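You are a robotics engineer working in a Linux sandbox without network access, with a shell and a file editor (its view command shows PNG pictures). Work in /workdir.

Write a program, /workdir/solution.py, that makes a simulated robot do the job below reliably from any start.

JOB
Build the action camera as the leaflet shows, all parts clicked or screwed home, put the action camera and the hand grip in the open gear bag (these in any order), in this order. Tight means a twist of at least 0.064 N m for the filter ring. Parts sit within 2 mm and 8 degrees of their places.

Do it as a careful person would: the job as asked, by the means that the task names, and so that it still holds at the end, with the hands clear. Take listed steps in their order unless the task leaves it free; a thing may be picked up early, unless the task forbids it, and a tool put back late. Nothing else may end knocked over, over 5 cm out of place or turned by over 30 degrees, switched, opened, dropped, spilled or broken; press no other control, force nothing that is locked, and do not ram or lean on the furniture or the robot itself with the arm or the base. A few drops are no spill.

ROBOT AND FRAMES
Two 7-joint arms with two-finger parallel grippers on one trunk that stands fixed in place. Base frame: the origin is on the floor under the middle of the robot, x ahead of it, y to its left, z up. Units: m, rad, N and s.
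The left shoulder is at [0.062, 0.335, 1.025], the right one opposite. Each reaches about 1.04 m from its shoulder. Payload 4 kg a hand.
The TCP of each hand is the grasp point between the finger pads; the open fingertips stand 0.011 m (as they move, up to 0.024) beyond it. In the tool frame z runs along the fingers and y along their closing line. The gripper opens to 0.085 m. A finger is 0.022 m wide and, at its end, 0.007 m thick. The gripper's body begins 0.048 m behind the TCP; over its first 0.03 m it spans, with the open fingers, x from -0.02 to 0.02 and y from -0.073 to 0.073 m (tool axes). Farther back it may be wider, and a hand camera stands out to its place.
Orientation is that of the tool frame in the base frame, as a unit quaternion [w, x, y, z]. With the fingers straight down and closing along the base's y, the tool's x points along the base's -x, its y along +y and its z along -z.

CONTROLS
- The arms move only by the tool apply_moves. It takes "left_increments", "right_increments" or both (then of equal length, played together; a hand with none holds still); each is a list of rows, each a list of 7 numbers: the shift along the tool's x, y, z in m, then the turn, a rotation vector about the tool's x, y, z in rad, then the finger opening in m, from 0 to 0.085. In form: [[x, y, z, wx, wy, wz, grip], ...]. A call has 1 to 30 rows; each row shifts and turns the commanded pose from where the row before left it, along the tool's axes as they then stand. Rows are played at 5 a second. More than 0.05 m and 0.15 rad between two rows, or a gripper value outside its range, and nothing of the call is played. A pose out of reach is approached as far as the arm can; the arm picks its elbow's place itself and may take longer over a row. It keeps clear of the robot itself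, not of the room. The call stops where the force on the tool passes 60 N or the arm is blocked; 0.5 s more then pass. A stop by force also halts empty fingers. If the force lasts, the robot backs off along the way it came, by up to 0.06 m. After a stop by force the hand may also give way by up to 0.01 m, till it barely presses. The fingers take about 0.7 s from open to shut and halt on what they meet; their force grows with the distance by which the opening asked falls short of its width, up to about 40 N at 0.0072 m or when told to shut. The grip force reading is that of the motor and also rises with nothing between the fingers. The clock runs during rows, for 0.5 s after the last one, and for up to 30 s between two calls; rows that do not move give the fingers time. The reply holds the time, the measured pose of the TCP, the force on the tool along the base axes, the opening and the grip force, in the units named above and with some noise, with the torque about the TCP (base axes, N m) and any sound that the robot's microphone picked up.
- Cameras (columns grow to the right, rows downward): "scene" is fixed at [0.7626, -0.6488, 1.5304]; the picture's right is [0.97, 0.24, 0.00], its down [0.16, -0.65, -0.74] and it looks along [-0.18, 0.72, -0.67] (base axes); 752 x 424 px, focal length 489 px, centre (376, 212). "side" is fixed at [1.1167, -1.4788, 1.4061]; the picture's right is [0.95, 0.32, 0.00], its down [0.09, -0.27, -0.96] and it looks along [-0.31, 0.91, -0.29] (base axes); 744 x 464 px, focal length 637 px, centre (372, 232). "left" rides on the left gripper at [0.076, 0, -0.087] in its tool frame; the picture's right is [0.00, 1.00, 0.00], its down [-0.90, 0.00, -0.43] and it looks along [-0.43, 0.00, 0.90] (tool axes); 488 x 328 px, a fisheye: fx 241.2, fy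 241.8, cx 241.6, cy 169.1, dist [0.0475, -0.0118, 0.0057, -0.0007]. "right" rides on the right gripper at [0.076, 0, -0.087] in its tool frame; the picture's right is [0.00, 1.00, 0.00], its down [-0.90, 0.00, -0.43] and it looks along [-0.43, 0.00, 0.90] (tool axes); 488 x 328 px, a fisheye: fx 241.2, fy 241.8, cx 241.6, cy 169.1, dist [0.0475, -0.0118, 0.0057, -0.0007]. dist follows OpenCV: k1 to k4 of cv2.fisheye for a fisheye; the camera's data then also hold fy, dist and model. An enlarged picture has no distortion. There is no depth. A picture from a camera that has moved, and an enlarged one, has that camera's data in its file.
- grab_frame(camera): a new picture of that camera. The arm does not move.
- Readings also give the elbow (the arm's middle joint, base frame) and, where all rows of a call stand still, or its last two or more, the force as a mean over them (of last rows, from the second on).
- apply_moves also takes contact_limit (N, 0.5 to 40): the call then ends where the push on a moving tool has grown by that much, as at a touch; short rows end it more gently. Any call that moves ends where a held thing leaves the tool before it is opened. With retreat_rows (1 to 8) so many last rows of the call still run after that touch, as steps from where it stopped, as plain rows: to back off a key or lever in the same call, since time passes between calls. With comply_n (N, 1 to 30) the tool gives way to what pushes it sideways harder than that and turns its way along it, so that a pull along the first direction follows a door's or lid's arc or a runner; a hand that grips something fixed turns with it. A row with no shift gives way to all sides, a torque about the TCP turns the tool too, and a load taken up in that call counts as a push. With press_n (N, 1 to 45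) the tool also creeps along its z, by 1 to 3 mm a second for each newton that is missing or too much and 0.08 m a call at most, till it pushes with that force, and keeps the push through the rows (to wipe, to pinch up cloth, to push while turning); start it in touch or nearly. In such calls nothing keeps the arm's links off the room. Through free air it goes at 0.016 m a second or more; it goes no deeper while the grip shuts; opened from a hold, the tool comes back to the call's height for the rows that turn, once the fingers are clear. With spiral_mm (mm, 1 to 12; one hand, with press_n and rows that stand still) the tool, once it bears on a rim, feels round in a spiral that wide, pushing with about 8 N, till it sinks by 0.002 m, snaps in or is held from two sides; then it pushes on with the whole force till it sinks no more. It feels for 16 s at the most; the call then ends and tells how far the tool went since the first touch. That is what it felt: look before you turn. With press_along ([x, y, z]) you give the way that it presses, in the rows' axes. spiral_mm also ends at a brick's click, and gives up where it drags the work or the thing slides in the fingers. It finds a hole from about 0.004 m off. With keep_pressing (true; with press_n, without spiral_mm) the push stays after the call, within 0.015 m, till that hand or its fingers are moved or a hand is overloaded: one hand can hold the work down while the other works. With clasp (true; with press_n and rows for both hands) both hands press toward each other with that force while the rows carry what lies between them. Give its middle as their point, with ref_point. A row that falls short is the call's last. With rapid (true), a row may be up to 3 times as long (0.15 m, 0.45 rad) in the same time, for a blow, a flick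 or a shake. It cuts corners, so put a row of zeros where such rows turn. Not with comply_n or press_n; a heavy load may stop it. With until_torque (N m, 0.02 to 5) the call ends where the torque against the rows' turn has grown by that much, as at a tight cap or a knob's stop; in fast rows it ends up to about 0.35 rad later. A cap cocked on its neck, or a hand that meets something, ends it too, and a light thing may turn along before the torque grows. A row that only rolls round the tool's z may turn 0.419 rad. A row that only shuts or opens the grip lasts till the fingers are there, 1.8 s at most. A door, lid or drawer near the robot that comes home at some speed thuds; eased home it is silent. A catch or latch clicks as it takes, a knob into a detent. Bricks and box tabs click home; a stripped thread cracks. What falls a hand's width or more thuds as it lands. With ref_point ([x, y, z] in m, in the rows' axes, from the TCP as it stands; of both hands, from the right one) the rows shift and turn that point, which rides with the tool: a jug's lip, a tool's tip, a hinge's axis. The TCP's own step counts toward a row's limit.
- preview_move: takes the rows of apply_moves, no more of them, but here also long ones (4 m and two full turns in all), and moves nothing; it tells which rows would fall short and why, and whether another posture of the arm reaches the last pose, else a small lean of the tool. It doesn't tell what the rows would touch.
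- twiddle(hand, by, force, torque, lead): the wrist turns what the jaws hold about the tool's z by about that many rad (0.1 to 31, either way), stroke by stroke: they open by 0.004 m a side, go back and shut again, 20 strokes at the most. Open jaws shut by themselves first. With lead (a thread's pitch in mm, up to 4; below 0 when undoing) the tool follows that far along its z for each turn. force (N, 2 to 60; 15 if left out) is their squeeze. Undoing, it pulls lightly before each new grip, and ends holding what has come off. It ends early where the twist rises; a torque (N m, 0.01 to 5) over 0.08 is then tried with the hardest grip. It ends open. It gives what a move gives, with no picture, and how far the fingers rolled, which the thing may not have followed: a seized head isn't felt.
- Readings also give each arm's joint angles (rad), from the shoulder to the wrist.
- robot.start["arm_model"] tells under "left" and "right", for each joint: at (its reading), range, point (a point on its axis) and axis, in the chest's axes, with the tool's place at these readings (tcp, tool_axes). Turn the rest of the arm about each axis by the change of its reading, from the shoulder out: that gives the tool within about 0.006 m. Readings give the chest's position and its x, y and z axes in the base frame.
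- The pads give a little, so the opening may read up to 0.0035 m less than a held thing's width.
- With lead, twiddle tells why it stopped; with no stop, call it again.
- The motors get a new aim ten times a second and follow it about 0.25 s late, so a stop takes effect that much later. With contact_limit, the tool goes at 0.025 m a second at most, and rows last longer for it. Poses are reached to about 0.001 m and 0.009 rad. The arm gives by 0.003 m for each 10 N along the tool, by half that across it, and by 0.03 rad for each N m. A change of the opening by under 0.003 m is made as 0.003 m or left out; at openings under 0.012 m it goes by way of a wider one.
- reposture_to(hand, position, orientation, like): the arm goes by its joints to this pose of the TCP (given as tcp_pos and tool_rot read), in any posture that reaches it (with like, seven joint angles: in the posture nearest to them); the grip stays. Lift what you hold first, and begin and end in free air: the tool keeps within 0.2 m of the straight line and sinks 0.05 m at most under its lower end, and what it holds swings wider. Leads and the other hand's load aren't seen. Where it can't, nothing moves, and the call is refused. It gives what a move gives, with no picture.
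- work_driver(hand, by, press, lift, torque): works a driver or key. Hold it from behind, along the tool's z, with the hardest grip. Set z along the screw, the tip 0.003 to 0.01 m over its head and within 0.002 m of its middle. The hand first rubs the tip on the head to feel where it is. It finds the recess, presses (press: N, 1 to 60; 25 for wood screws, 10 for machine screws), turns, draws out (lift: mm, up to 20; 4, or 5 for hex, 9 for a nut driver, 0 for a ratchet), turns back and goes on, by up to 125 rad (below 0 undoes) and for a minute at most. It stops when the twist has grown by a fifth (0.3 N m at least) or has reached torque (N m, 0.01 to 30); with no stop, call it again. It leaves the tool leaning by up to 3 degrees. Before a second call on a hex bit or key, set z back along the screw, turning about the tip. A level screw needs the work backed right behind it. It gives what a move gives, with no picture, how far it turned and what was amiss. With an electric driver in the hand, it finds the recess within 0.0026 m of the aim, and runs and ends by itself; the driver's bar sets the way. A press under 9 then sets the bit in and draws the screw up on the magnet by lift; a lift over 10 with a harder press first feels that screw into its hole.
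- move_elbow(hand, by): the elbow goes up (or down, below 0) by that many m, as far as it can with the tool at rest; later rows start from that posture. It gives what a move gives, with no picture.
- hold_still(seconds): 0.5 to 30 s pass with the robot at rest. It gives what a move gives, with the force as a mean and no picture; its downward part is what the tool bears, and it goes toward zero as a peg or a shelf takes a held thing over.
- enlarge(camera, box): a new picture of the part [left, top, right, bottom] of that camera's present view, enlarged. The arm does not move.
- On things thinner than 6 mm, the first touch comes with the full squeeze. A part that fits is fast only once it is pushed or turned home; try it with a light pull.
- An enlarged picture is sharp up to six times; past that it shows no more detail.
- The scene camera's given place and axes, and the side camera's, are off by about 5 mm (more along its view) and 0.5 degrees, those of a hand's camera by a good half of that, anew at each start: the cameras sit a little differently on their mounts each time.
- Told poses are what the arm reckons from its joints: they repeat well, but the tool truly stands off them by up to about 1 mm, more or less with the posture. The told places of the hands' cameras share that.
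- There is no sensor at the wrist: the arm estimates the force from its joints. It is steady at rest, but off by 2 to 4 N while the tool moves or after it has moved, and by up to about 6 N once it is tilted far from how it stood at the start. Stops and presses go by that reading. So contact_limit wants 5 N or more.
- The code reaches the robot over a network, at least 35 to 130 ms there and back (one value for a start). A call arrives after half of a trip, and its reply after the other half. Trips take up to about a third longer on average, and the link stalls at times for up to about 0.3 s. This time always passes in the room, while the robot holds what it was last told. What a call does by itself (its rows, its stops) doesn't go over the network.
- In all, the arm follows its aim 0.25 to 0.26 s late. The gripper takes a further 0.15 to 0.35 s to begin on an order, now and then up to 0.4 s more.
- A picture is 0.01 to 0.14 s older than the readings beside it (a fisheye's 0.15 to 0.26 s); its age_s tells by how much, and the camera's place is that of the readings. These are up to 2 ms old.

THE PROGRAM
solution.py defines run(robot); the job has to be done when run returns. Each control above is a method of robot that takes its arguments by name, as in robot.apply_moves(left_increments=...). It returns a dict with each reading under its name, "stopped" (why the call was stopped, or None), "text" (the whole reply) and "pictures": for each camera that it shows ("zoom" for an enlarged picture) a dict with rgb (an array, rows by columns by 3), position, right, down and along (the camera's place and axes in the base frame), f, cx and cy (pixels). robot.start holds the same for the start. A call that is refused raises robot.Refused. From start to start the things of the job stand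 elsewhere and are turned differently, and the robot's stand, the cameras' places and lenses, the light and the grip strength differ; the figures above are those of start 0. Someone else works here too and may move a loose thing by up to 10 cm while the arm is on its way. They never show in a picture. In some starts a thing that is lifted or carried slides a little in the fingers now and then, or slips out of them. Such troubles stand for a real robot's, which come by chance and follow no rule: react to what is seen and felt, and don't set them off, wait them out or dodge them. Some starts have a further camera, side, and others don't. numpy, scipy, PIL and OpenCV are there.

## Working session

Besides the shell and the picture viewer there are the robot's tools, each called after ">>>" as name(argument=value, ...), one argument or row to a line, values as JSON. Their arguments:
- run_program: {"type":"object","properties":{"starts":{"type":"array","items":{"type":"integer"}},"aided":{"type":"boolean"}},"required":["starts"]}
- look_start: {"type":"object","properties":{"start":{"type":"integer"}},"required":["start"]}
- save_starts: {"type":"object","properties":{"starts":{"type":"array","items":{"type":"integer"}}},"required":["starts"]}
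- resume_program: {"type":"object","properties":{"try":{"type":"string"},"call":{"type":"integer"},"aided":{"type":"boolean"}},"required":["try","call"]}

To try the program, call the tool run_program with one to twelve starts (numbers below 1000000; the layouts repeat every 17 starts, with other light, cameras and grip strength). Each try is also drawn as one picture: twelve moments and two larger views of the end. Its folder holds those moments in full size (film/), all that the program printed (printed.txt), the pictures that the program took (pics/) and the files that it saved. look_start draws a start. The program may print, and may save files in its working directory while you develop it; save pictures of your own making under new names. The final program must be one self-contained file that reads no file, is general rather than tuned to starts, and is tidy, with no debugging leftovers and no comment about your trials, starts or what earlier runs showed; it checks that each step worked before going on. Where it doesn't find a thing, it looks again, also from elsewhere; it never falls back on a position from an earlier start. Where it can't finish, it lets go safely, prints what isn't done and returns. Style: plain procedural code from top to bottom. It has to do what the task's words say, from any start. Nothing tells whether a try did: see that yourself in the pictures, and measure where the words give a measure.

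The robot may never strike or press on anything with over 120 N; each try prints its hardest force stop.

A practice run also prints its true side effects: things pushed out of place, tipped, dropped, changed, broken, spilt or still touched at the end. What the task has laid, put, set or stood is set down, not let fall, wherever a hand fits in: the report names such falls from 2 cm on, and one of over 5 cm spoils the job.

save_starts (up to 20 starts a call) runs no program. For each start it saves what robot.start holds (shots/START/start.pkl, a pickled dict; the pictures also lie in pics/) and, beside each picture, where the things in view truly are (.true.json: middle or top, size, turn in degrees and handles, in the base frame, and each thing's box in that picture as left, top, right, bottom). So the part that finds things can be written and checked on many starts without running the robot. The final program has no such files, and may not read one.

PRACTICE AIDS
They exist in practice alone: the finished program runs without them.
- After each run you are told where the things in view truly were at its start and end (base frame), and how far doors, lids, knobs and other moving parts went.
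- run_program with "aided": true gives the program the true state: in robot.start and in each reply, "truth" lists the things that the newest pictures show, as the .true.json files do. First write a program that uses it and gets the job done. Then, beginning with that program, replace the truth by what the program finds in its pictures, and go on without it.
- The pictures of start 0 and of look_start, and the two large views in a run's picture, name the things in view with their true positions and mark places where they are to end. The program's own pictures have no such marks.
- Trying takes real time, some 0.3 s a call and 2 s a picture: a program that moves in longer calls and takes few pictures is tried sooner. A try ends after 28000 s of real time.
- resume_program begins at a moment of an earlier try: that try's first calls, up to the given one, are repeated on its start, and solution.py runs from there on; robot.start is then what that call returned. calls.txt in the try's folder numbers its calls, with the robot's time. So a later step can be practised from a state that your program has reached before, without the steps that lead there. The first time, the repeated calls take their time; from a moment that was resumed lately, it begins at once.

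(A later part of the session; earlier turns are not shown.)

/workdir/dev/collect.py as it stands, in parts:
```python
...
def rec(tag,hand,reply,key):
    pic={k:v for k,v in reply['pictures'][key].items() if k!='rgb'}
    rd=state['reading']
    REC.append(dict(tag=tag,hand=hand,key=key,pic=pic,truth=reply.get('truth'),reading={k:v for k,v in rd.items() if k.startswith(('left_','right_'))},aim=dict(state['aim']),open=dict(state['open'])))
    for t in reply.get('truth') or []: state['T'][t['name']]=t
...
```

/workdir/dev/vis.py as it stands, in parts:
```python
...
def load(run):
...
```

```bash
cd /workdir/dev; cat base1.py t7.py lay.py mont.py; python3 -c "
import json
print(json.dumps(json.load(open('/workdir/shots/0/pics/000_scene.true.json')))[:3000])" 2>/dev/null || ls ../shots/0 ../shots/0/pics
```

```text
import numpy as np, cv2, time, pickle
from scipy.spatial.transform import Rotation as Rot
np.set_printoptions(precision=4,suppress=True,linewidth=200)
S={}; CMD={}; G={}
def note(r):
    if 'left_tcp_pos' in r: S['r']=r
    return r
def pose(h):
    r=S['r']; q=r[h+'_tool_rot']
    return np.array(r[h+'_tcp_pos'],float), Rot.from_quat([q[1],q[2],q[3],q[0]]).as_matrix()
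def Rz(a): return Rot.from_rotvec([0,0,a]).as_matrix()
def Ry(a): return Rot.from_rotvec([0,a,0]).as_matrix()
def Rx(a): return Rot.from_rotvec([a,0,0]).as_matrix()
def down(yaw): return Rz(yaw)@np.diag([-1.,1,-1])
def yaw_of(R): return np.arctan2(-R[0,1],R[1,1])
def tip(w): return np.sqrt(0.05715**2-(w/2-0.0055)**2)-0.033
def init(robot):
    note(robot.start)
    for h in('left','right'): CMD[h]=pose(h); G[h]=min(0.085,S['r'][h+'_gripper_width'])
def rows_to(p0,R0,p1,R1,grip,step=0.04,turn=0.13):
    w=Rot.from_matrix(R0.T@R1).as_rotvec()
    n=int(max(1,np.ceil(np.linalg.norm(p1-p0)/step),np.ceil(np.linalg.norm(w)/turn)))
    out=[];R=R0
    for i in range(n):
        out.append([*(R.T@(p1-p0)/n),*(w/n),grip]); R=R@Rot.from_rotvec(w/n).as_matrix()
    return [[float(v) for v in r] for r in out]
def extra(r):
    return [l for l in r['text'].split('\n') if not l.startswith(('left','right_','chest','time','right joints'))]
def rep(h,tag):
    r=S['r']; p,R=pose(h)
    print(f"{tag}: p={np.round(p*1000,1)} yaw={np.degrees(yaw_of(R)):.1f} F={r[h+'_ft_force']} T={r[h+'_ft_torque']} w={r[h+'_gripper_width']} t={r['time']}",[e[:150] for e in extra(r)])
def move(robot,h,p,R=None,grip=None,step=0.04,turn=0.13,**k):
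    p=np.array(p,float)
    if R is None: R=CMD[h][1]
    if grip is not None: G[h]=grip
    rows=rows_to(*CMD[h],p,R,G[h],step,turn)
    for i in range(0,len(rows),30):
        r=note(robot.apply_moves(**{h+'_increments':rows[i:i+30]},**k))
        if r['stopped']: break
    q,Q=pose(h); CMD[h]=(p,R)
    if r['stopped'] or np.linalg.norm(q-p)>0.002:
        CMD[h]=(q,Q)
        if not k: print('move off',np.round((q-p)*1000,1),r['stopped'],r[h+'_joint angles'])
    return r
def go(robot,h,p,yaw,grip=None,**k):
    "yaw unwrapped in (-5,0.6)"
    y0=yaw_of(CMD[h][1]); y0=(y0-1.1)%(2*np.pi)-2*np.pi+1.1
    p0=CMD[h][0]; n=int(abs(yaw-y0)/2.5)+1
    for i in range(1,n+1): r=move(robot,h,p0+(np.array(p)-p0)*i/n,down(y0+(yaw-y0)*i/n),grip,**k)
    return r
def grip(robot,h,w,n=1):
    G[h]=w
    return note(robot.apply_moves(**{h+'_increments':[[0,0,0,0,0,0,w]]*n}))
def still(robot,h,n,**k):
    return note(robot.apply_moves(**{h+'_increments':[[0,0,0,0,0,0,G[h]]]*n},**k))
def project(c,P):
    d=np.atleast_2d(P)-np.array(c['position']); x=d@np.array(c['right']);y=d@np.array(c['down']);z=d@np.array(c['along'])
    if c.get('model')=='fisheye':
        r=np.hypot(x,y)+1e-12; t=np.arctan2(r,z); k=c['dist']; td=t*(1+k[0]*t**2+k[1]*t**4+k[2]*t**6+k[3]*t**8)
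        return np.c_[c['cx']+c['f']*td*x/r,c['cy']+c['fy']*td*y/r]
    return np.c_[c['cx']+c['f']*x/z,c['cy']+c['f']*y/z]
def zoom(robot,h,P,s):
    g=robot.grab_frame(camera=h); cam=g['pictures'][h]
    u=project(cam,P)[0]
    if h in CMD:
        p,R=pose(h); print('   cam in tool',np.round(R.T@(cam['position']-p)*1000,1))
    H,W=cam['rgb'].shape[:2]; u=np.clip(u,s,[W-s,H-s])
    return robot.enlarge(camera=h,box=[int(u[0]-s),int(u[1]-s),int(u[0]+s),int(u[1]+s)])
SH={'left':np.array([0.062,0.335,1.025]),'right':np.array([0.062,-0.335,1.025])}
def wr(a): return (a+np.pi)%(2*np.pi)-np.pi
def az(h,p): return np.arctan2(p[1]-SH[h][1],p[0]-SH[h][0])
def go(robot,h,p,yaw,grip=None,**k):
    p=np.array(p,float); p0,R0=CMD[h]; y0=yaw_of(R0)
    q7=S['r'][h+'_joint angles'][6]*(1 if h=='right' else -1)
    u0=q7+wr(y0-az(h,p0)-np.pi-q7); u1=wr(yaw-az(h,p)-np.pi)
    dy=u1-u0+az(h,p)-az(h,p0); n=int(abs(dy)/2.5)+1
    for i in range(1,n+1): r=move(robot,h,p0+(p-p0)*i/n,down(y0+dy*i/n),grip,**k)
    return r
def yaw_u(h,p,u): return u+az(h,p)+np.pi
def truth(robot):
    r=robot.grab_frame(camera='scene')
    return {t['name']:t for t in r['truth']}
def show(T,*names):
    for n in names:
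        if n in T: print('   TRUE',n,{k:v for k,v in T[n].items() if k not in('name','box','size')})
def best(h,p,yaw):
    u=wr(yaw-az(h,p)-np.pi)
    return yaw if abs(u)<np.pi/2 else yaw+np.pi
def settle(robot,h,p):
    for i in range(3):
        e=p-pose(h)[0]
        if np.linalg.norm(e[:2])<0.0005: break
        c=CMD[h][0]+e*0.8; R=CMD[h][1]; move(robot,h,c); CMD[h]=(c,R)
    print('settled',(p-pose(h)[0])*1000)
def run(robot):
    robot.start=robot.hold_still(seconds=0.5); init(robot)
    h='right'
    go(robot,h,[0.45,-0.2,0.95],-2.5)
    T=truth(robot)
    for name,w,gz,bx,bz,yaw in [('lens cap',0.036,0.003,-0.0155,0.042,-2.4),('shutter cap',0.014,0.003,0.0205,0.037,-2.4)]:
        B=np.array(T['action camera']['centre']); B[2]=0.749; by=np.radians(T['front cover']['yaw'])
        c=np.array(T[name]['centre'])
        p=np.array([c[0],c[1],T[name]['foot_top_z'][0]+gz+tip(w)])
        go(robot,h,[p[0],p[1],0.87],yaw,w+0.02)
        move(robot,h,p+[0,0,0.025]); settle(robot,h,p+[0,0,0.025]); move(robot,h,CMD[h][0]-[0,0,0.025],step=0.01); grip(robot,h,0.0); rep(h,'gripped '+name)
        move(robot,h,p+[0,0,0.06])
        q=B+Rz(by)@[bx,0,bz+gz+tip(w)]
        go(robot,h,[q[0],q[1],p[2]+0.06],best(h,q,by))
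        move(robot,h,q+[0,0,0.004],step=0.01); settle(robot,h,q+[0,0,0.004])
        zoom(robot,h,pose(h)[0]+[0,0,-0.03],60)
        move(robot,h,CMD[h][0]-[0,0,0.03],step=0.002,contact_limit=6)
        rep(h,'touch'); print('   base of part at',(pose(h)[0][2]-gz-tip(w)-0.749)*1000)
        for f in (6,10,15,20,25,32,40,45):
            r=still(robot,h,6,press_n=f)
            rep(h,'press %d'%f); print('   base of part at',(pose(h)[0][2]-gz-tip(w)-0.749)*1000)
            if 'heard' in r['text']: break
        zoom(robot,h,pose(h)[0]+[0,0,-0.03],60)
        note(robot.apply_moves(**{h+'_increments':[[0,0,-0.00015*f,0,0,0,G[h]]]*3}))
        rep(h,'relax')
        grip(robot,h,w+0.008); CMD[h]=pose(h); move(robot,h,pose(h)[0]+[0,0,0.06]); CMD[h]=pose(h)
        zoom(robot,h,q-[0,0,0.03],60)
        T2=truth(robot); show(T2,'action camera',name); T.update(T2)
    go(robot,h,[0.4,-0.35,1.0],-2.5)
    h='left'
    go(robot,h,[0.6,0.3,1.0],yaw_u(h,[0.6,0.3],2.3),0.085); robot.grab_frame(camera=h)
    pass
    go(robot,h,[0.58,0.28,1.0],yaw_u(h,[0.6,0.3],0.5),0.085); robot.grab_frame(camera=h)
    pass
    zoom(robot,'side',[0.58,0.28,1.1],90)
    zoom(robot,'scene',[0.4,-0.35,1.1],130)
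    zoom(robot,'side',[0.4,-0.35,1.1],90)
import json,glob,numpy as np,cv2
ims=[]
for s in range(17):
    T={}
    for f in glob.glob(f'/workdir/shots/{s}/pics/*.true.json'):
        for t in json.load(open(f))['things']: T[t['name']]=t
    im=np.full((420,330,3),255,'uint8')
    def px(p): return (int(190-(p[1])*380),int(410-(p[0]-0.2)*560*0.68))
    b=T['open gear bag']; cv2.polylines(im,[np.array([px(c) for c in b['corners']])],True,(0,100,200),1)
    yaw=np.radians(T['filter ring']['yaw'] if T['filter ring']['tilt']==0 else 0)
    yaw=np.radians(T['memory card']['yaw']); R=np.array([[np.cos(yaw),-np.sin(yaw)],[np.sin(yaw),np.cos(yaw)]])
    c=np.array(b['centre'][:2])+R@[0.235,-0.31]
    cv2.polylines(im,[np.array([px(c+R@[x*.25,y*.095]) for x,y in[(1,1),(1,-1),(-1,-1),(-1,1)]])],True,(150,150,150),1)
    col={'action camera':(0,0,0),'memory card':(255,0,0),'camera battery':(0,140,255),'lens module':(120,120,120),'front cover':(160,160,0),'filter ring':(200,100,200),'lens cap':(60,60,60),'shutter cap':(0,0,255),'hand grip':(0,200,220)}
    for n,t in T.items():
        if n not in col: continue
        a=np.radians(t['yaw']); R=np.array([[np.cos(a),-np.sin(a)],[np.sin(a),np.cos(a)]]); sz=t['size']
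        if t['tilt']>60 and n=='hand grip': sz=[0.034,0.034]
        if n in('filter ring','lens cap','shutter cap','hand grip'): cv2.circle(im,px(t['centre']),int(sz[0]*190),col[n],-1)
        else: cv2.fillPoly(im,[np.array([px(t['centre'][:2]+R@[x*sz[0]/2,y*sz[1]/2]) for x,y in[(1,1),(1,-1),(-1,-1),(-1,1)]])],col[n])
        if t['tilt']>3: cv2.putText(im,str(t['tilt']),px(t['centre']),0,0.45,(0,0,255),1)
    for sh in((0.062,0.335),(0.062,-0.335)): cv2.circle(im,px(sh),int(0.72*380),(200,255,200),1)
    cv2.putText(im,str(s),(5,130),0,0.7,(0,0,0),2)
    ims.append(im[110:])
    print(s,' '.join(f"{n.split()[-1][:4] if n!='lens cap' and n!='shutter cap' else n[:2]+'cap'}:{t['centre'][0]:.3f},{t['centre'][1]:.3f},{t.get('foot_top_z',[0])[0]:.3f}"+(f"/t{t['tilt']}" if t.get('tilt') else '') for n,t in T.items()))
while len(ims)%6: ims.append(ims[0]*0+255)
cv2.imwrite('/tmp/m.png',np.vstack([np.hstack(ims[i:i+6]) for i in range(0,len(ims),6)]))
import sys,cv2,numpy as np,glob
def mont(files,out,cols=4,size=None,label=True):
    ims=[cv2.imread(f) if isinstance(f,str) else f for f in files]
    if size is None: size=(ims[0].shape[1],ims[0].shape[0])
    res=[]
    for f,i in zip(files,ims):
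        s=min(size[0]/i.shape[1],size[1]/i.shape[0]); j=cv2.resize(i,None,fx=s,fy=s,interpolation=cv2.INTER_AREA if s<1 else cv2.INTER_CUBIC)
        k=np.zeros((size[1],size[0],3),np.uint8); k[:j.shape[0],:j.shape[1]]=j[:size[1],:size[0]]
        if label and isinstance(f,str): cv2.putText(k,f.split('/')[-1][:-4],(3,14),0,0.45,(0,255,255),1)
        res.append(k)
    while len(res)%cols: res.append(res[0]*0)
    cv2.imwrite(out,np.vstack([np.hstack(res[i:i+cols]) for i in range(0,len(res),cols)]))
if __name__=='__main__':
    size=tuple(map(int,sys.argv[3].split('x')))
    mont(sys.argv[4:],sys.argv[1],int(sys.argv[2]),size)
{"time_s": 0.0, "things": [{"name": "action camera", "centre": [0.629, -0.033, 0.756], "size": [0.074, 0.048, 0.014], "yaw": 123.0, "tilt": 0, "foot_top_z": [0.749, 0.763], "box": [368, 269, 401, 305]}, {"name": "memory card", "centre": [0.541, 0.088, 0.761], "size": [0.002, 0.032, 0.024], "yaw": -45.0, "tilt": 0, "foot_top_z": [0.749, 0.773], "box": [351, 229, 365, 240]}, {"name": "camera battery", "centre": [0.531, 0.244, 0.752], "size": [0.015, 0.041, 0.024], "yaw": 129.0, "tilt": 0, "foot_top_z": [0.74, 0.764], "box": [362, 186, 380, 201]}, {"name": "lens module", "centre": [0.704, 0.006, 0.766], "size": [0.036, 0.041, 0.036], "yaw": -73.0, "tilt": 20, "foot_top_z": [0.74, 0.792], "box": [412, 266, 437, 289]}, {"name": "front cover", "centre": [0.754, -0.132, 0.76], "size": [0.074, 0.048, 0.022], "yaw": 141.0, "tilt": 0, "foot_top_z": [0.749, 0.771], "box": [418, 318, 462, 363]}, {"name": "filter ring", "centre": [0.626, -0.131, 0.754], "size": [0.029, 0.029, 0.01], "yaw": -45.0, "tilt": 0, "foot_top_z": [0.749, 0.759], "box": [363, 319, 379, 335]}, {"name": "lens cap", "centre": [0.691, -0.196, 0.754], "size": [0.036, 0.036, 0.01], "yaw": -45.0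, "tilt": 0, "foot_top_z": [0.749, 0.759], "box": [388, 355, 408, 376]}, {"name": "shutter cap", "centre": [0.572, -0.094, 0.753], "size": [0.014, 0.014, 0.009], "yaw": -160.0, "tilt": 0, "foot_top_z": [0.749, 0.758], "box": [345, 302, 352, 310]}, {"name": "open gear bag", "centre": [0.654, 0.35, 0.794], "corners": [[0.559, 0.368, 0.84], [0.672, 0.255, 0.74], [0.749, 0.332, 0.74], [0.636, 0.445, 0.74]], "top_z": 0.865, "box": [392, 116, 465, 203]}, {"name": "hand grip", "centre": [0.429, 0.061, 0.798], "size": [0.034, 0.034, 0.099], "yaw": 2.0, "tilt": 0, "foot_top_z": [0.749, 0.848], "box": [294, 204, 314, 244]}]}
```

View /workdir/start0/pics/000_scene.png

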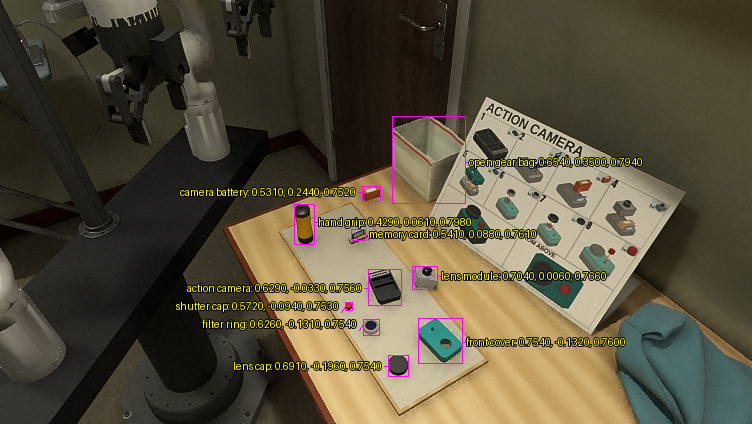

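```bash
cd /workdir/dev; python3 lay.py; ls ../runs/014_start26 ../runs/011_start4; cat ../runs/011_start4/printed.txt | head -60
```

```text
0 came:0.629,-0.033,0.749 card:0.541,0.088,0.749 batt:0.531,0.244,0.740 modu:0.704,0.006,0.740/t20 cove:0.754,-0.132,0.749 ring:0.626,-0.131,0.749 lecap:0.691,-0.196,0.749 shcap:0.572,-0.094,0.749 bag:0.654,0.350,0.000 grip:0.429,0.061,0.749
1 came:0.520,-0.122,0.749 card:0.506,0.053,0.749 batt:0.387,0.132,0.740/t90 modu:0.620,0.025,0.740/t17 cove:0.663,-0.130,0.749 ring:0.590,-0.166,0.749 lecap:0.655,-0.231,0.749 shcap:0.707,-0.180,0.749 bag:0.619,0.315,0.000 grip:0.498,0.207,0.740
2 came:0.362,-0.054,0.749 card:0.445,0.080,0.749 batt:0.392,0.087,0.749 modu:0.476,0.023,0.749 cove:0.417,-0.207,0.749 ring:0.340,-0.175,0.749 lecap:0.413,-0.132,0.749 shcap:0.431,-0.035,0.749 bag:0.710,0.185,0.000 grip:0.550,0.129,0.740 boar:0.400,-0.050,0.740 leaf:0.724,-0.146,0.740
3 came:0.651,-0.074,0.749 card:0.580,0.053,0.749 batt:0.465,0.065,0.749 modu:0.584,-0.001,0.749 cove:0.732,-0.127,0.749 ring:0.663,-0.167,0.749 lecap:0.727,-0.233,0.749 shcap:0.568,-0.093,0.749 bag:0.690,0.315,0.000 grip:0.423,0.126,0.740 boar:0.639,-0.071,0.740
4 came:0.541,-0.101,0.749 card:0.541,0.018,0.749 batt:0.605,0.081,0.740 modu:0.630,-0.029,0.749 cove:0.714,-0.170,0.749 ring:0.626,-0.202,0.749 lecap:0.699,-0.262,0.749 shcap:0.624,-0.091,0.749 bag:0.654,0.280,0.000 grip:0.393,-0.088,0.740 boar:0.601,-0.106,0.740
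5 came:0.443,-0.030,0.749 card:0.448,0.079,0.749 batt:0.475,0.127,0.749 modu:0.299,0.032,0.740/t20 cove:0.440,-0.126,0.749 ring:0.360,-0.139,0.749 lecap:0.388,-0.228,0.749 shcap:0.349,-0.081,0.749 bag:0.710,0.185,0.000 grip:0.414,0.190,0.749 boar:0.407,-0.052,0.740 leaf:0.657,-0.135,0.740
6 came:0.648,-0.139,0.749 card:0.612,0.019,0.749 batt:0.460,0.047,0.739/t21 modu:0.551,-0.096,0.749 cove:0.788,-0.166,0.749 ring:0.700,-0.199,0.749 lecap:0.766,-0.263,0.749 shcap:0.678,-0.068,0.749 bag:0.725,0.280,0.000 grip:0.537,0.049,0.749 boar:0.674,-0.104,0.740
7 came:0.359,0.015,0.749 card:0.445,0.080,0.749 batt:0.566,0.174,0.740 modu:0.493,-0.201,0.749 cove:0.435,-0.175,0.749 ring:0.337,-0.131,0.749 lecap:0.350,-0.227,0.749 shcap:0.415,-0.040,0.749 bag:0.710,0.185,0.000 grip:0.423,0.259,0.737/t90 leaf:0.669,-0.114,0.740 boar:0.400,-0.050,0.740
8 came:0.668,-0.100,0.749 card:0.612,0.018,0.749 batt:0.489,0.052,0.749 modu:0.599,-0.186,0.740/t23 cove:0.785,-0.170,0.749 ring:0.706,-0.173,0.749 lecap:0.762,-0.267,0.749 shcap:0.707,-0.239,0.749 bag:0.725,0.280,0.000 grip:0.474,-0.108,0.740
9 came:0.575,-0.042,0.749 card:0.541,0.018,0.749 batt:0.528,0.128,0.740/t15 modu:0.519,-0.151,0.749 cove:0.714,-0.170,0.749 ring:0.588,-0.180,0.749 lecap:0.691,-0.267,0.749 shcap:0.626,-0.121,0.749 bag:0.654,0.280,0.000 grip:0.524,0.060,0.749 boar:0.601,-0.106,0.740
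10 came:0.446,-0.054,0.749 card:0.545,0.080,0.749 batt:0.349,0.092,0.740 modu:0.575,0.020,0.749 cove:0.535,-0.175,0.749 ring:0.475,-0.162,0.749 lecap:0.465,-0.234,0.749 shcap:0.532,-0.045,0.749 bag:0.810,0.185,0.000 grip:0.458,0.221,0.740
11 came:0.652,-0.044,0.749 card:0.606,0.094,0.749 batt:0.664,0.130,0.740/t90 modu:0.685,0.013,0.749 cove:0.779,-0.093,0.749 ring:0.699,-0.098,0.749 lecap:0.756,-0.190,0.749 shcap:0.747,-0.142,0.749 bag:0.725,0.350,0.000 grip:0.584,0.129,0.749
12 came:0.575,-0.159,0.749 card:0.541,0.018,0.749 batt:0.334,0.013,0.740 modu:0.689,-0.070,0.749 cove:0.753,-0.220,0.749 ring:0.587,-0.041,0.749 lecap:0.691,-0.267,0.749 shcap:0.648,-0.178,0.749 bag:0.654,0.280,0.000 grip:0.435,-0.071,0.749
13 came:0.652,-0.055,0.749 card:0.576,0.053,0.749 batt:0.667,0.124,0.740 modu:0.520,-0.078,0.749 cove:0.750,-0.134,0.749 ring:0.661,-0.166,0.749 lecap:0.726,-0.231,0.749 shcap:0.687,-0.213,0.749 bag:0.690,0.315,0.000 grip:0.457,0.050,0.749
14 came:0.682,-0.066,0.749 card:0.576,0.053,0.749 batt:0.507,0.206,0.740 modu:0.647,0.030,0.749 cove:0.750,-0.134,0.749 ring:0.661,-0.166,0.749 lecap:0.711,-0.219,0.749 shcap:0.620,0.002,0.749 bag:0.690,0.315,0.000 grip:0.520,0.057,0.749 boar:0.636,-0.071,0.740
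15 came:0.544,-0.144,0.749 card:0.576,-0.018,0.749 batt:0.419,-0.095,0.740 modu:0.677,-0.116,0.749 cove:0.728,-0.197,0.749 ring:0.661,-0.237,0.749 lecap:0.746,-0.299,0.749 shcap:0.617,-0.127,0.749 bag:0.690,0.244,0.000 grip:0.505,0.107,0.740
16 came:0.547,-0.073,0.749 card:0.576,0.053,0.749 batt:0.387,-0.012,0.740 modu:0.670,-0.006,0.749 cove:0.718,-0.109,0.749 ring:0.654,-0.179,0.749 lecap:0.726,-0.231,0.749 shcap:0.739,-0.189,0.749 bag:0.690,0.315,0.000 grip:0.412,0.101,0.740
../runs/011_start4:
calls.txt
film
film.png
pics
printed.txt
solution.py

../runs/014_start26:
calls.txt
film
film.png
pics
printed.txt
rec.pkl
solution.py
settled [ 0.2     0.     -0.3338]
gripped lens cap: p=[ 700.  -261.2  774.3] yaw=-137.7 F=[1.0, -0.9, 3.3] T=[0.04, 0.42, -0.04] w=0.0353 t=491.9 []
move off [-1.7 -0.6 -1.3] None [0.117, 0.984, 0.038, 0.96, -0.042, 1.203, 0.658]
settled [0.2973 0.3133 0.2662]
   cam in tool [ 77.9  -0.8 -85.7]
touch: p=[ 553.3 -103.6  810.7] yaw=-166.7 F=[0.2, -0.3, 2.9] T=[-0.02, 0.15, 0.06] w=0.0353 t=500.1 ["stopped in row 9 (right hand): the force on the tool changed by as much as was asked; the commanded pose now lies on the row's line, as far along as t"]
   base of part at 35.93376917883007
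press 6: p=[ 553.5 -103.4  810.5] yaw=-166.7 F=[-0.1, -0.6, 5.9] T=[-0.01, 0.2, 0.06] w=0.0353 t=501.9 []
   base of part at 35.73376917883009
press 10: p=[ 553.6 -103.2  810.4] yaw=-166.7 F=[-0.1, -0.5, 9.1] T=[0.0, 0.21, 0.07] w=0.0353 t=503.6 []
   base of part at 35.6337691788301
press 15: p=[ 554.2 -102.6  810. ] yaw=-166.6 F=[-1.6, -1.7, 15.2] T=[-0.07, 0.15, 0.08] w=0.0353 t=505.4 []
   base of part at 35.233769178830144
press 20: p=[ 554.9 -102.5  809.7] yaw=-167.1 F=[-2.7, -1.7, 20.1] T=[0.19, 0.33, 0.01] w=0.0353 t=507.1 []
   base of part at 34.93376917883006
press 25: p=[ 555.7 -102.3  809.4] yaw=-167.1 F=[-2.3, -1.9, 24.9] T=[-0.02, 0.28, 0.1] w=0.0353 t=508.8 []
   base of part at 34.6337691788301
press 32: p=[ 556.6 -101.6  804.8] yaw=-167.3 F=[-2.8, -2.3, 28.6] T=[0.09, 0.33, -0.02] w=0.0346 t=510.6 ['heard: snap']
   base of part at 30.03376917883005
   cam in tool [ 77.7  -0.5 -85.6]
relax: p=[ 555.7 -102.4  805. ] yaw=-166.7 F=[3.2, 1.1, 6.4] T=[-0.05, -0.01, 0.17] w=0.0346 t=511.8 []
move off [-2.2 -0.4 -2.2] None [0.522, 0.717, 0.159, 1.429, -0.12, 0.998, -0.105]
   cam in tool [ 77.7  -0.5 -85.9]
   TRUE action camera {'centre': [0.57, -0.099, 0.756], 'yaw': 12.0, 'tilt': 0, 'foot_top_z': [0.749, 0.763]}
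   TRUE lens cap {'centre': [0.555, -0.103, 0.789], 'yaw': -33.0, 'tilt': 0, 'foot_top_z': [0.784, 0.794]}
move off [ 1.  -1.1  1.8] None [0.41, 0.955, 0.024, 1.134, -0.023, 1.059, 0.351]
move off [-0.3  0.4  2.1] None [0.412, 0.955, 0.023, 1.138, -0.024, 1.056, 0.349]
move off [-0.4  1.   2.9] None [0.41, 0.955, 0.021, 1.138, -0.026, 1.054, 0.351]
settled [ 0.1    -0.8    -1.0697]
gripped shutter cap: p=[628.6 -91.1 780.6] yaw=-138.2 F=[1.5, -2.8, 14.8] T=[-0.23, 0.05, 0.11] w=0.0 t=521.8 []
move off [-1.8  0.4 -2.7] None [0.412, 0.909, 0.021, 1.124, -0.017, 1.11, 0.342]
move off [1.  1.3 3.4] None [0.485, 0.829, 0.136, 1.279, -0.122, 1.04, -0.103]
move off [-0.3 -2.6 -2.9] None [0.478, 0.86, 0.131, 1.306, -0.124, 0.988, -0.093]
settled [ 0.2746  0.0115 -0.2697]
   cam in tool [ 77.4  -0.6 -85.4]
touch: p=[589.3 -94.6 786.2] yaw=-166.7 F=[1.1, 0.5, 3.1] T=[-0.22, 0.18, -0.02] w=0.0 t=530.5 []
   base of part at 10.069688430746293
press 6: p=[589.2 -94.4 780.5] yaw=-166.7 F=[-0.5, 0.9, 2.8] T=[-0.29, 0.04, 0.08] w=0.0 t=532.3 []
   base of part at 4.369688430746255
press 10: p=[589.6 -94.5 772.8] yaw=-166.7 F=[-1.1, -0.2, 9.1] T=[-0.11, 0.16, 0.11] w=0.0 t=534.0 []
   base of part at -3.3303115692536744
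press 15: p=[589.6 -94.5 772.7] yaw=-166.7 F=[-3.2, -1.4, 15.6] T=[-0.14, 0.24, 0.11] w=0.0 t=535.7 []
   base of part at -3.4303115692536634
press 20: p=[589.6 -94.5 772.7] yaw=-166.7 F=[-5.0, -2.3, 20.4] T=[-0.15, 0.29, 0.12] w=0.0 t=537.5 []
   base of part at -3.4303115692536634
press 25: p=[589.5 -94.5 772.7] yaw=-166.7 F=[-6.7, -3.0, 25.4] T=[-0.19, 0.35, 0.09] w=0.0 t=539.2 []
   base of part at -3.4303115692536634
press 32: p=[589.5 -94.5 772.7] yaw=-166.7 F=[-9.1, -4.3, 31.9] T=[-0.2, 0.41, 0.11] w=0.0 t=541.0 []
   base of part at -3.4303115692536634
press 40: p=[589.5 -94.5 772.7] yaw=-166.7 F=[-12.1, -5.7, 40.0] T=[-0.25, 0.49, 0.12] w=0.0 t=542.7 []
   base of part at -3.4303115692536634
press 45: p=[589.5 -94.5 772.7] yaw=-166.7 F=[-13.9, -6.6, 45.1] T=[-0.25, 0.55, 0.11] w=0.0 t=544.5 []
   base of part at -3.4303115692536634
   cam in tool [ 77.7  -0.8 -85.3]
relax: p=[589.9 -94.5 772.8] yaw=-166.7 F=[0.2, 0.1, 11.4] T=[-0.21, 0.3, 0.08] w=0.0 t=545.7 []
move off [-0.7 -0.6 -5. ] None [0.478, 0.838, 0.124, 1.3, -0.113, 1.007, -0.103]
   cam in tool [ 77.7  -0.7 -85.4]
   TRUE action camera {'centre': [0.532, -0.133, 0.756], 'yaw': 4.0, 'tilt': 0, 'foot_top_z': [0.749, 0.763]}
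   TRUE shutter cap {'centre': [0.621, -0.084, 0.753], 'yaw': 180.0, 'tilt': 0, 'foot_top_z': [0.749, 0.758]}
move off [1.8 3.  1.4] None [0.037, 0.133, 0.096, 1.868, -0.007, 1.143, 0.703]
```

View /tmp/m.png

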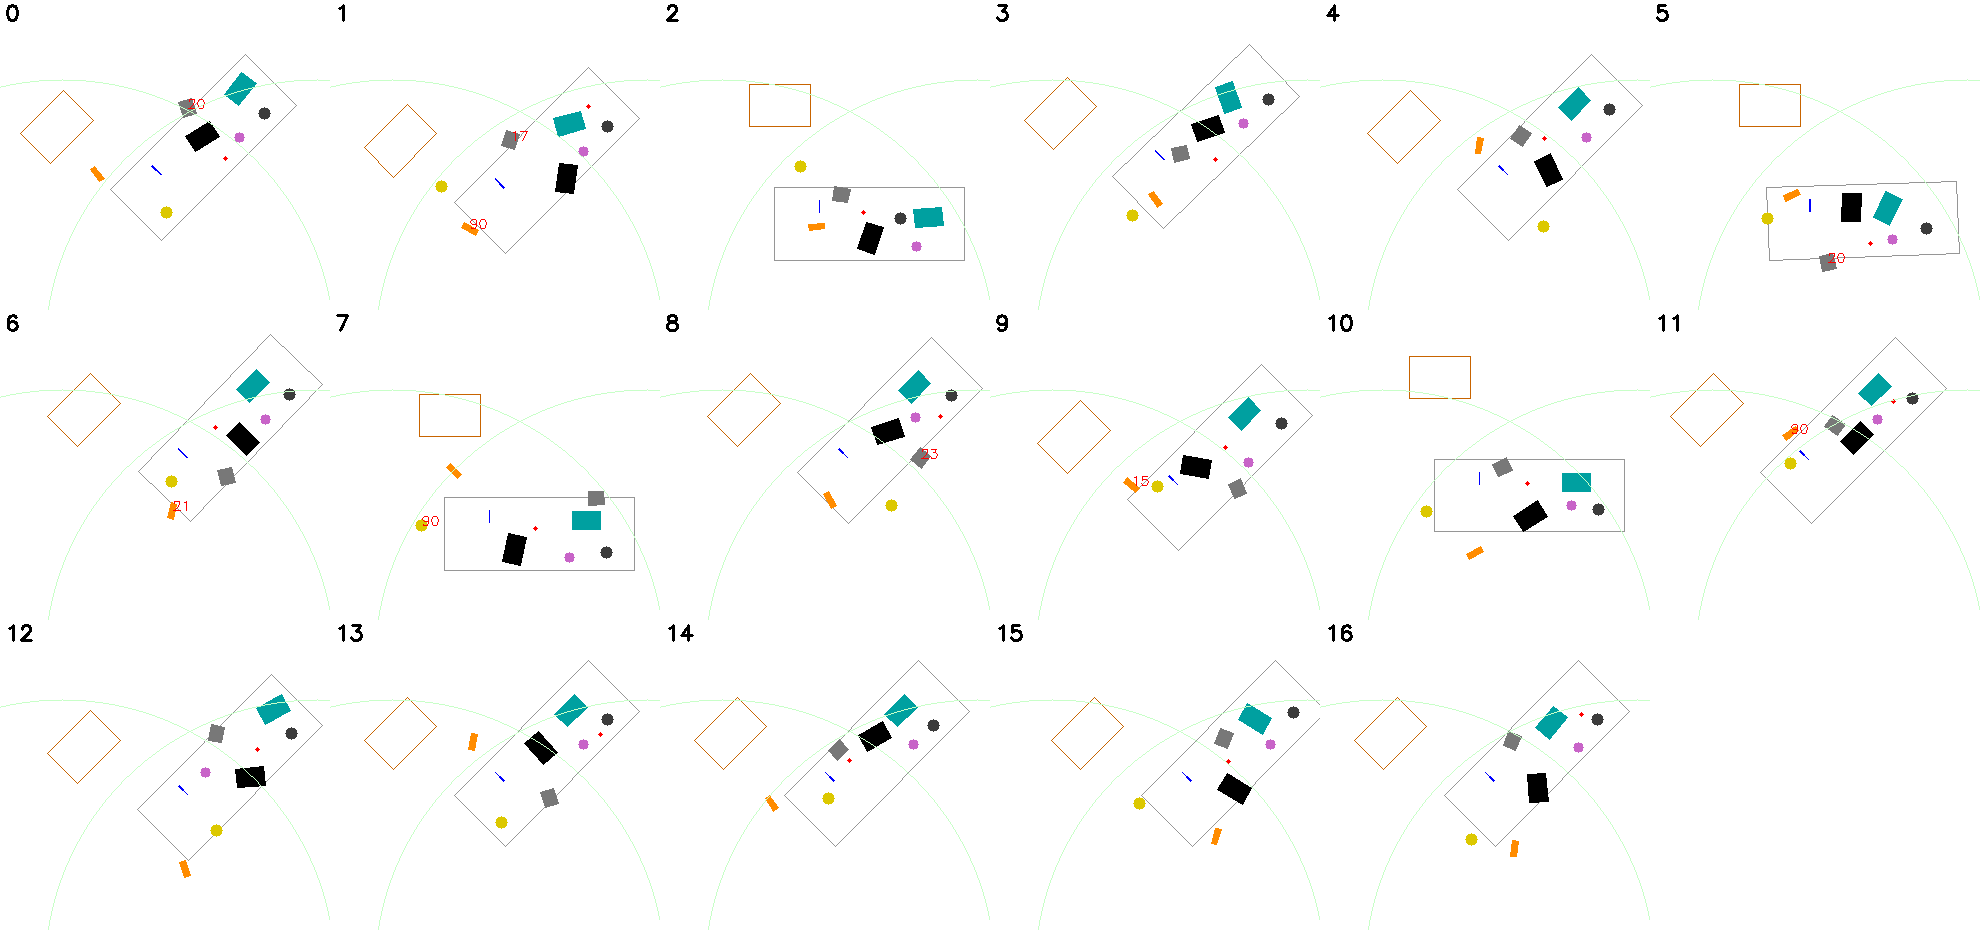

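```bash
cd /workdir/dev; python3 - <<'E'
import pickle,glob,numpy as np
for f in sorted(glob.glob('/workdir/runs/*/rec.pkl')):
    REC,T=pickle.load(open(f,'rb')); first={}
    for i,r in enumerate(REC):
        for t in r['truth'] or []:
            if t['name'] in first:
                d=np.array(t['centre'])-first[t['name']]['centre']
                if np.linalg.norm(d)>0.0025: print(f[14:25],i,r['tag'],r['hand'],t['name'],d.round(3),first[t['name']].get('yaw'),t.get('yaw'),t.get('tilt'),np.round(np.array(r['reading'][(r['hand'] or 'left')+'_tcp_pos'])-first[t['name']]['centre'],3))
            first[t['name']]=t
E
cat t6.py | head -40; cut -c1-210 ../runs/009_start4/printed.txt | grep -v "cam in\|move off" | tail -50
```

```text
def truth(robot):
    r=robot.grab_frame(camera='scene')
    return {t['name']:t for t in r['truth']}
def show(T,*names):
    for n in names:
        if n in T: print('   TRUE',n,{k:v for k,v in T[n].items() if k not in('name','box','size')})
def run(robot):
    robot.start=robot.hold_still(seconds=0.5); init(robot)
    h='right'
    T=truth(robot); c=np.array(T['filter ring']['centre'])
    w=0.029
    p=np.array([c[0],c[1],0.781+0.003+tip(w)])
    for F in (0,8,15,20,30,45):
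        go(robot,h,p+[0,0,0.02],yaw_u(h,p,1.6),0.04)
        move(robot,h,p,step=0.01)
        if F: grip(robot,h,0.0); still(robot,h,6,press_n=F)
        rep(h,'grip')
        tz=[];zz=[]
        for i in range(16):
            r=note(robot.apply_moves(right_increments=[[0,0,0,0,0,0.1,G[h]]]*2,**({'press_n':F} if F else {})))
            tz.append(r['right_ft_torque'][2]); zz.append(r['right_tcp_pos'][2])
            if extra(r): print(extra(r))
            if i in (5,10) and F:
                TT=truth(robot); show(TT,'front cover','filter ring')
        print(F,tz,np.mean(tz)); print(zz); rep(h,'end')
        if F: note(robot.apply_moves(**{h+'_increments':[[0,0,-0.00015*F,0,0,0,G[h]]]*3}))
        rep(h,'relax')
        grip(robot,h,0.04); CMD[h]=pose(h); move(robot,h,CMD[h][0]+[0,0,0.02]); CMD[h]=pose(h)
        T=truth(robot); show(T,'front cover','filter ring')
        if 'filter ring' in T: p[:2]=T['filter ring']['centre'][:2]
8 [0.2, 0.06, 0.11, 0.17, 0.05, 0.1, 0.05, 0.17, 0.2, 0.01, 0.2, 0.28, -0.03, 0.2, 0.0, 0.03] 0.1125
[0.8075, 0.8073, 0.8072, 0.8072, 0.8072, 0.807, 0.8068, 0.8067, 0.8067, 0.8067, 0.8067, 0.8066, 0.8065, 0.8065, 0.8067, 0.8066]
end: p=[541.2 -98.7 806.6] yaw=115.1 F=[-1.2, -3.9, 8.5] T=[0.31, 0.16, 0.03] w=0.0281 t=360.5 []
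relax: p=[539.6 -98.4 806.6] yaw=115.0 F=[-0.6, -2.5, 2.7] T=[0.27, 0.04, -0.05] w=0.0281 t=361.7 []
   TRUE front cover {'centre': [0.555, -0.097, 0.774], 'yaw': 7.0, 'tilt': 0, 'foot_top_z': [0.763, 0.785]}
   TRUE filter ring {'centre': [0.54, -0.098, 0.786], 'yaw': 39.0, 'tilt': 0, 'foot_top_z': [0.781, 0.791]}
grip: p=[540.3 -98.1 806.1] yaw=-62.1 F=[-1.9, -1.1, 15.1] T=[-0.31, 0.45, 0.13] w=0.0285 t=374.1 []
   TRUE front cover {'centre': [0.549, -0.11, 0.774], 'yaw': -56.0, 'tilt': 0, 'foot_top_z': [0.763, 0.785]}
   TRUE filter ring {'centre': [0.541, -0.097, 0.785], 'yaw': -24.0, 'tilt': 0, 'foot_top_z': [0.78, 0.79]}
   TRUE front cover {'centre': [0.536, -0.11, 0.774], 'yaw': -112.0, 'tilt': 0, 'foot_top_z': [0.763, 0.785]}
   TRUE filter ring {'centre': [0.543, -0.096, 0.785], 'yaw': -80.0, 'tilt': 0, 'foot_top_z': [0.78, 0.79]}
15 [0.17, 0.26, 0.36, 0.2, 0.27, 0.24, 0.36, 0.19, 0.19, 0.26, 0.19, 0.14, 0.44, 0.23, 0.25, 0.23] 0.24875
[0.8056, 0.8054, 0.8052, 0.8053, 0.8052, 0.8052, 0.8052, 0.8051, 0.8049, 0.8047, 0.8047, 0.8047, 0.8049, 0.8048, 0.8048, 0.8047]
end: p=[542.3 -96.  804.7] yaw=115.3 F=[-0.2, 1.4, 17.6] T=[-0.2, 0.27, 0.23] w=0.0285 t=389.5 []
relax: p=[541.5 -97.  804.8] yaw=114.7 F=[3.1, 1.9, 5.4] T=[-0.28, 0.2, 0.08] w=0.0285 t=390.6 []
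   TRUE front cover {'centre': [0.526, -0.1, 0.774], 'yaw': -169.0, 'tilt': 0, 'foot_top_z': [0.763, 0.785]}
   TRUE filter ring {'centre': [0.541, -0.097, 0.785], 'yaw': -138.0, 'tilt': 0, 'foot_top_z': [0.78, 0.791]}
grip: p=[541.5 -97.3 807.4] yaw=-62.1 F=[-3.4, -4.0, 18.0] T=[0.01, 0.17, 0.01] w=0.0281 t=403.1 []
   TRUE front cover {'centre': [0.535, -0.083, 0.774], 'yaw': 130.0, 'tilt': 0, 'foot_top_z': [0.763, 0.785]}
   TRUE filter ring {'centre': [0.545, -0.095, 0.785], 'yaw': 161.0, 'tilt': 0, 'foot_top_z': [0.78, 0.79]}
   TRUE front cover {'centre': [0.552, -0.082, 0.774], 'yaw': 74.0, 'tilt': 0, 'foot_top_z': [0.763, 0.785]}
   TRUE filter ring {'centre': [0.547, -0.097, 0.785], 'yaw': 105.0, 'tilt': 0, 'foot_top_z': [0.78, 0.79]}
20 [0.27, 0.25, 0.33, 0.19, 0.3, 0.29, 0.33, 0.23, 0.22, 0.21, 0.49, 0.22, 0.37, 0.36, 0.25, 0.33] 0.29
[0.8058, 0.8055, 0.805, 0.8044, 0.8038, 0.8039, 0.8037, 0.8038, 0.8039, 0.8038, 0.8037, 0.8036, 0.8036, 0.8038, 0.8037, 0.8037]
end: p=[544.2 -98.5 803.7] yaw=115.1 F=[-0.4, -2.0, 20.0] T=[-0.26, 0.13, 0.33] w=0.0289 t=418.6 []
relax: p=[543.7 -98.7 803.9] yaw=114.2 F=[3.6, -0.2, 6.1] T=[-0.08, -0.02, 0.2] w=0.0289 t=419.8 []
   TRUE front cover {'centre': [0.559, -0.096, 0.774], 'yaw': 15.0, 'tilt': 0, 'foot_top_z': [0.763, 0.785]}
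   TRUE filter ring {'centre': [0.544, -0.1, 0.786], 'yaw': 47.0, 'tilt': 0, 'foot_top_z': [0.78, 0.791]}
grip: p=[545.4 -99.2 804.9] yaw=-61.8 F=[-4.7, -3.6, 26.1] T=[0.25, 0.36, 0.25] w=0.0285 t=432.6 []
   TRUE front cover {'centre': [0.559, -0.11, 0.774], 'yaw': -51.0, 'tilt': 0, 'foot_top_z': [0.763, 0.785]}
   TRUE filter ring {'centre': [0.549, -0.098, 0.785], 'yaw': -21.0, 'tilt': 0, 'foot_top_z': [0.78, 0.79]}
   TRUE front cover {'centre': [0.547, -0.113, 0.774], 'yaw': -108.0, 'tilt': 0, 'foot_top_z': [0.763, 0.785]}
   TRUE filter ring {'centre': [0.552, -0.098, 0.785], 'yaw': -78.0, 'tilt': 0, 'foot_top_z': [0.78, 0.79]}
30 [0.37, 0.4, 0.28, 0.52, 0.26, 0.46, 0.37, 0.53, 0.35, 0.53, 0.56, 0.45, 0.46, 0.37, 0.57, 0.71] 0.44937499999999997
[0.8037, 0.8036, 0.8033, 0.8034, 0.8035, 0.8036, 0.8035, 0.8035, 0.8034, 0.8034, 0.8033, 0.8034, 0.8034, 0.8034, 0.8034, 0.8034]
end: p=[550.8 -99.1 803.4] yaw=115.6 F=[2.3, -0.5, 31.2] T=[-0.42, 0.76, 0.71] w=0.0285 t=448.4 []
relax: p=[548.  -99.8 803.9] yaw=114.5 F=[5.9, 1.3, 9.5] T=[-0.37, 0.47, 0.17] w=0.0285 t=449.5 []
   TRUE front cover {'centre': [0.533, -0.104, 0.774], 'yaw': -166.0, 'tilt': 0, 'foot_top_z': [0.763, 0.785]}
   TRUE filter ring {'centre': [0.548, -0.1, 0.786], 'yaw': -136.0, 'tilt': 0, 'foot_top_z': [0.781, 0.791]}
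grip: p=[ 548.8 -100.3  803.4] yaw=-62.6 F=[-10.3, -6.3, 43.6] T=[-0.39, 0.41, 0.12] w=0.0281 t=462.4 []
   TRUE front cover {'centre': [0.549, -0.084, 0.774], 'yaw': 128.0, 'tilt': 0, 'foot_top_z': [0.762, 0.785]}
   TRUE filter ring {'centre': [0.559, -0.096, 0.785], 'yaw': 158.0, 'tilt': 0, 'foot_top_z': [0.78, 0.79]}
   TRUE front cover {'centre': [0.567, -0.088, 0.774], 'yaw': 71.0, 'tilt': 1, 'foot_top_z': [0.762, 0.786]}
   TRUE filter ring {'centre': [0.562, -0.102, 0.785], 'yaw': 101.0, 'tilt': 1, 'foot_top_z': [0.78, 0.79]}
45 [0.6, 0.54, 0.63, 0.57, 0.69, 0.56, 0.59, 0.53, 0.41, 0.43, 0.65, 0.6, 0.58, 0.57, 0.53, 0.67] 0.571875
[0.8033, 0.803, 0.8033, 0.803, 0.8032, 0.8032, 0.8031, 0.8032, 0.803, 0.803, 0.8035, 0.803, 0.8029, 0.8031, 0.803, 0.803]
end: p=[ 557.1 -105.9  803. ] yaw=114.8 F=[0.2, -11.5, 50.5] T=[-0.24, 0.93, 0.67] w=0.0285 t=477.6 []
relax: p=[ 552.2 -102.9  803.4] yaw=113.8 F=[3.8, -4.2, 15.2] T=[-0.13, 0.05, 0.29] w=0.0285 t=478.7 []
   TRUE front cover {'centre': [0.568, -0.1, 0.774], 'yaw': 13.0, 'tilt': 0, 'foot_top_z': [0.763, 0.785]}
   TRUE filter ring {'centre': [0.553, -0.104, 0.786], 'yaw': 44.0, 'tilt': 0, 'foot_top_z': [0.781, 0.791]}
```

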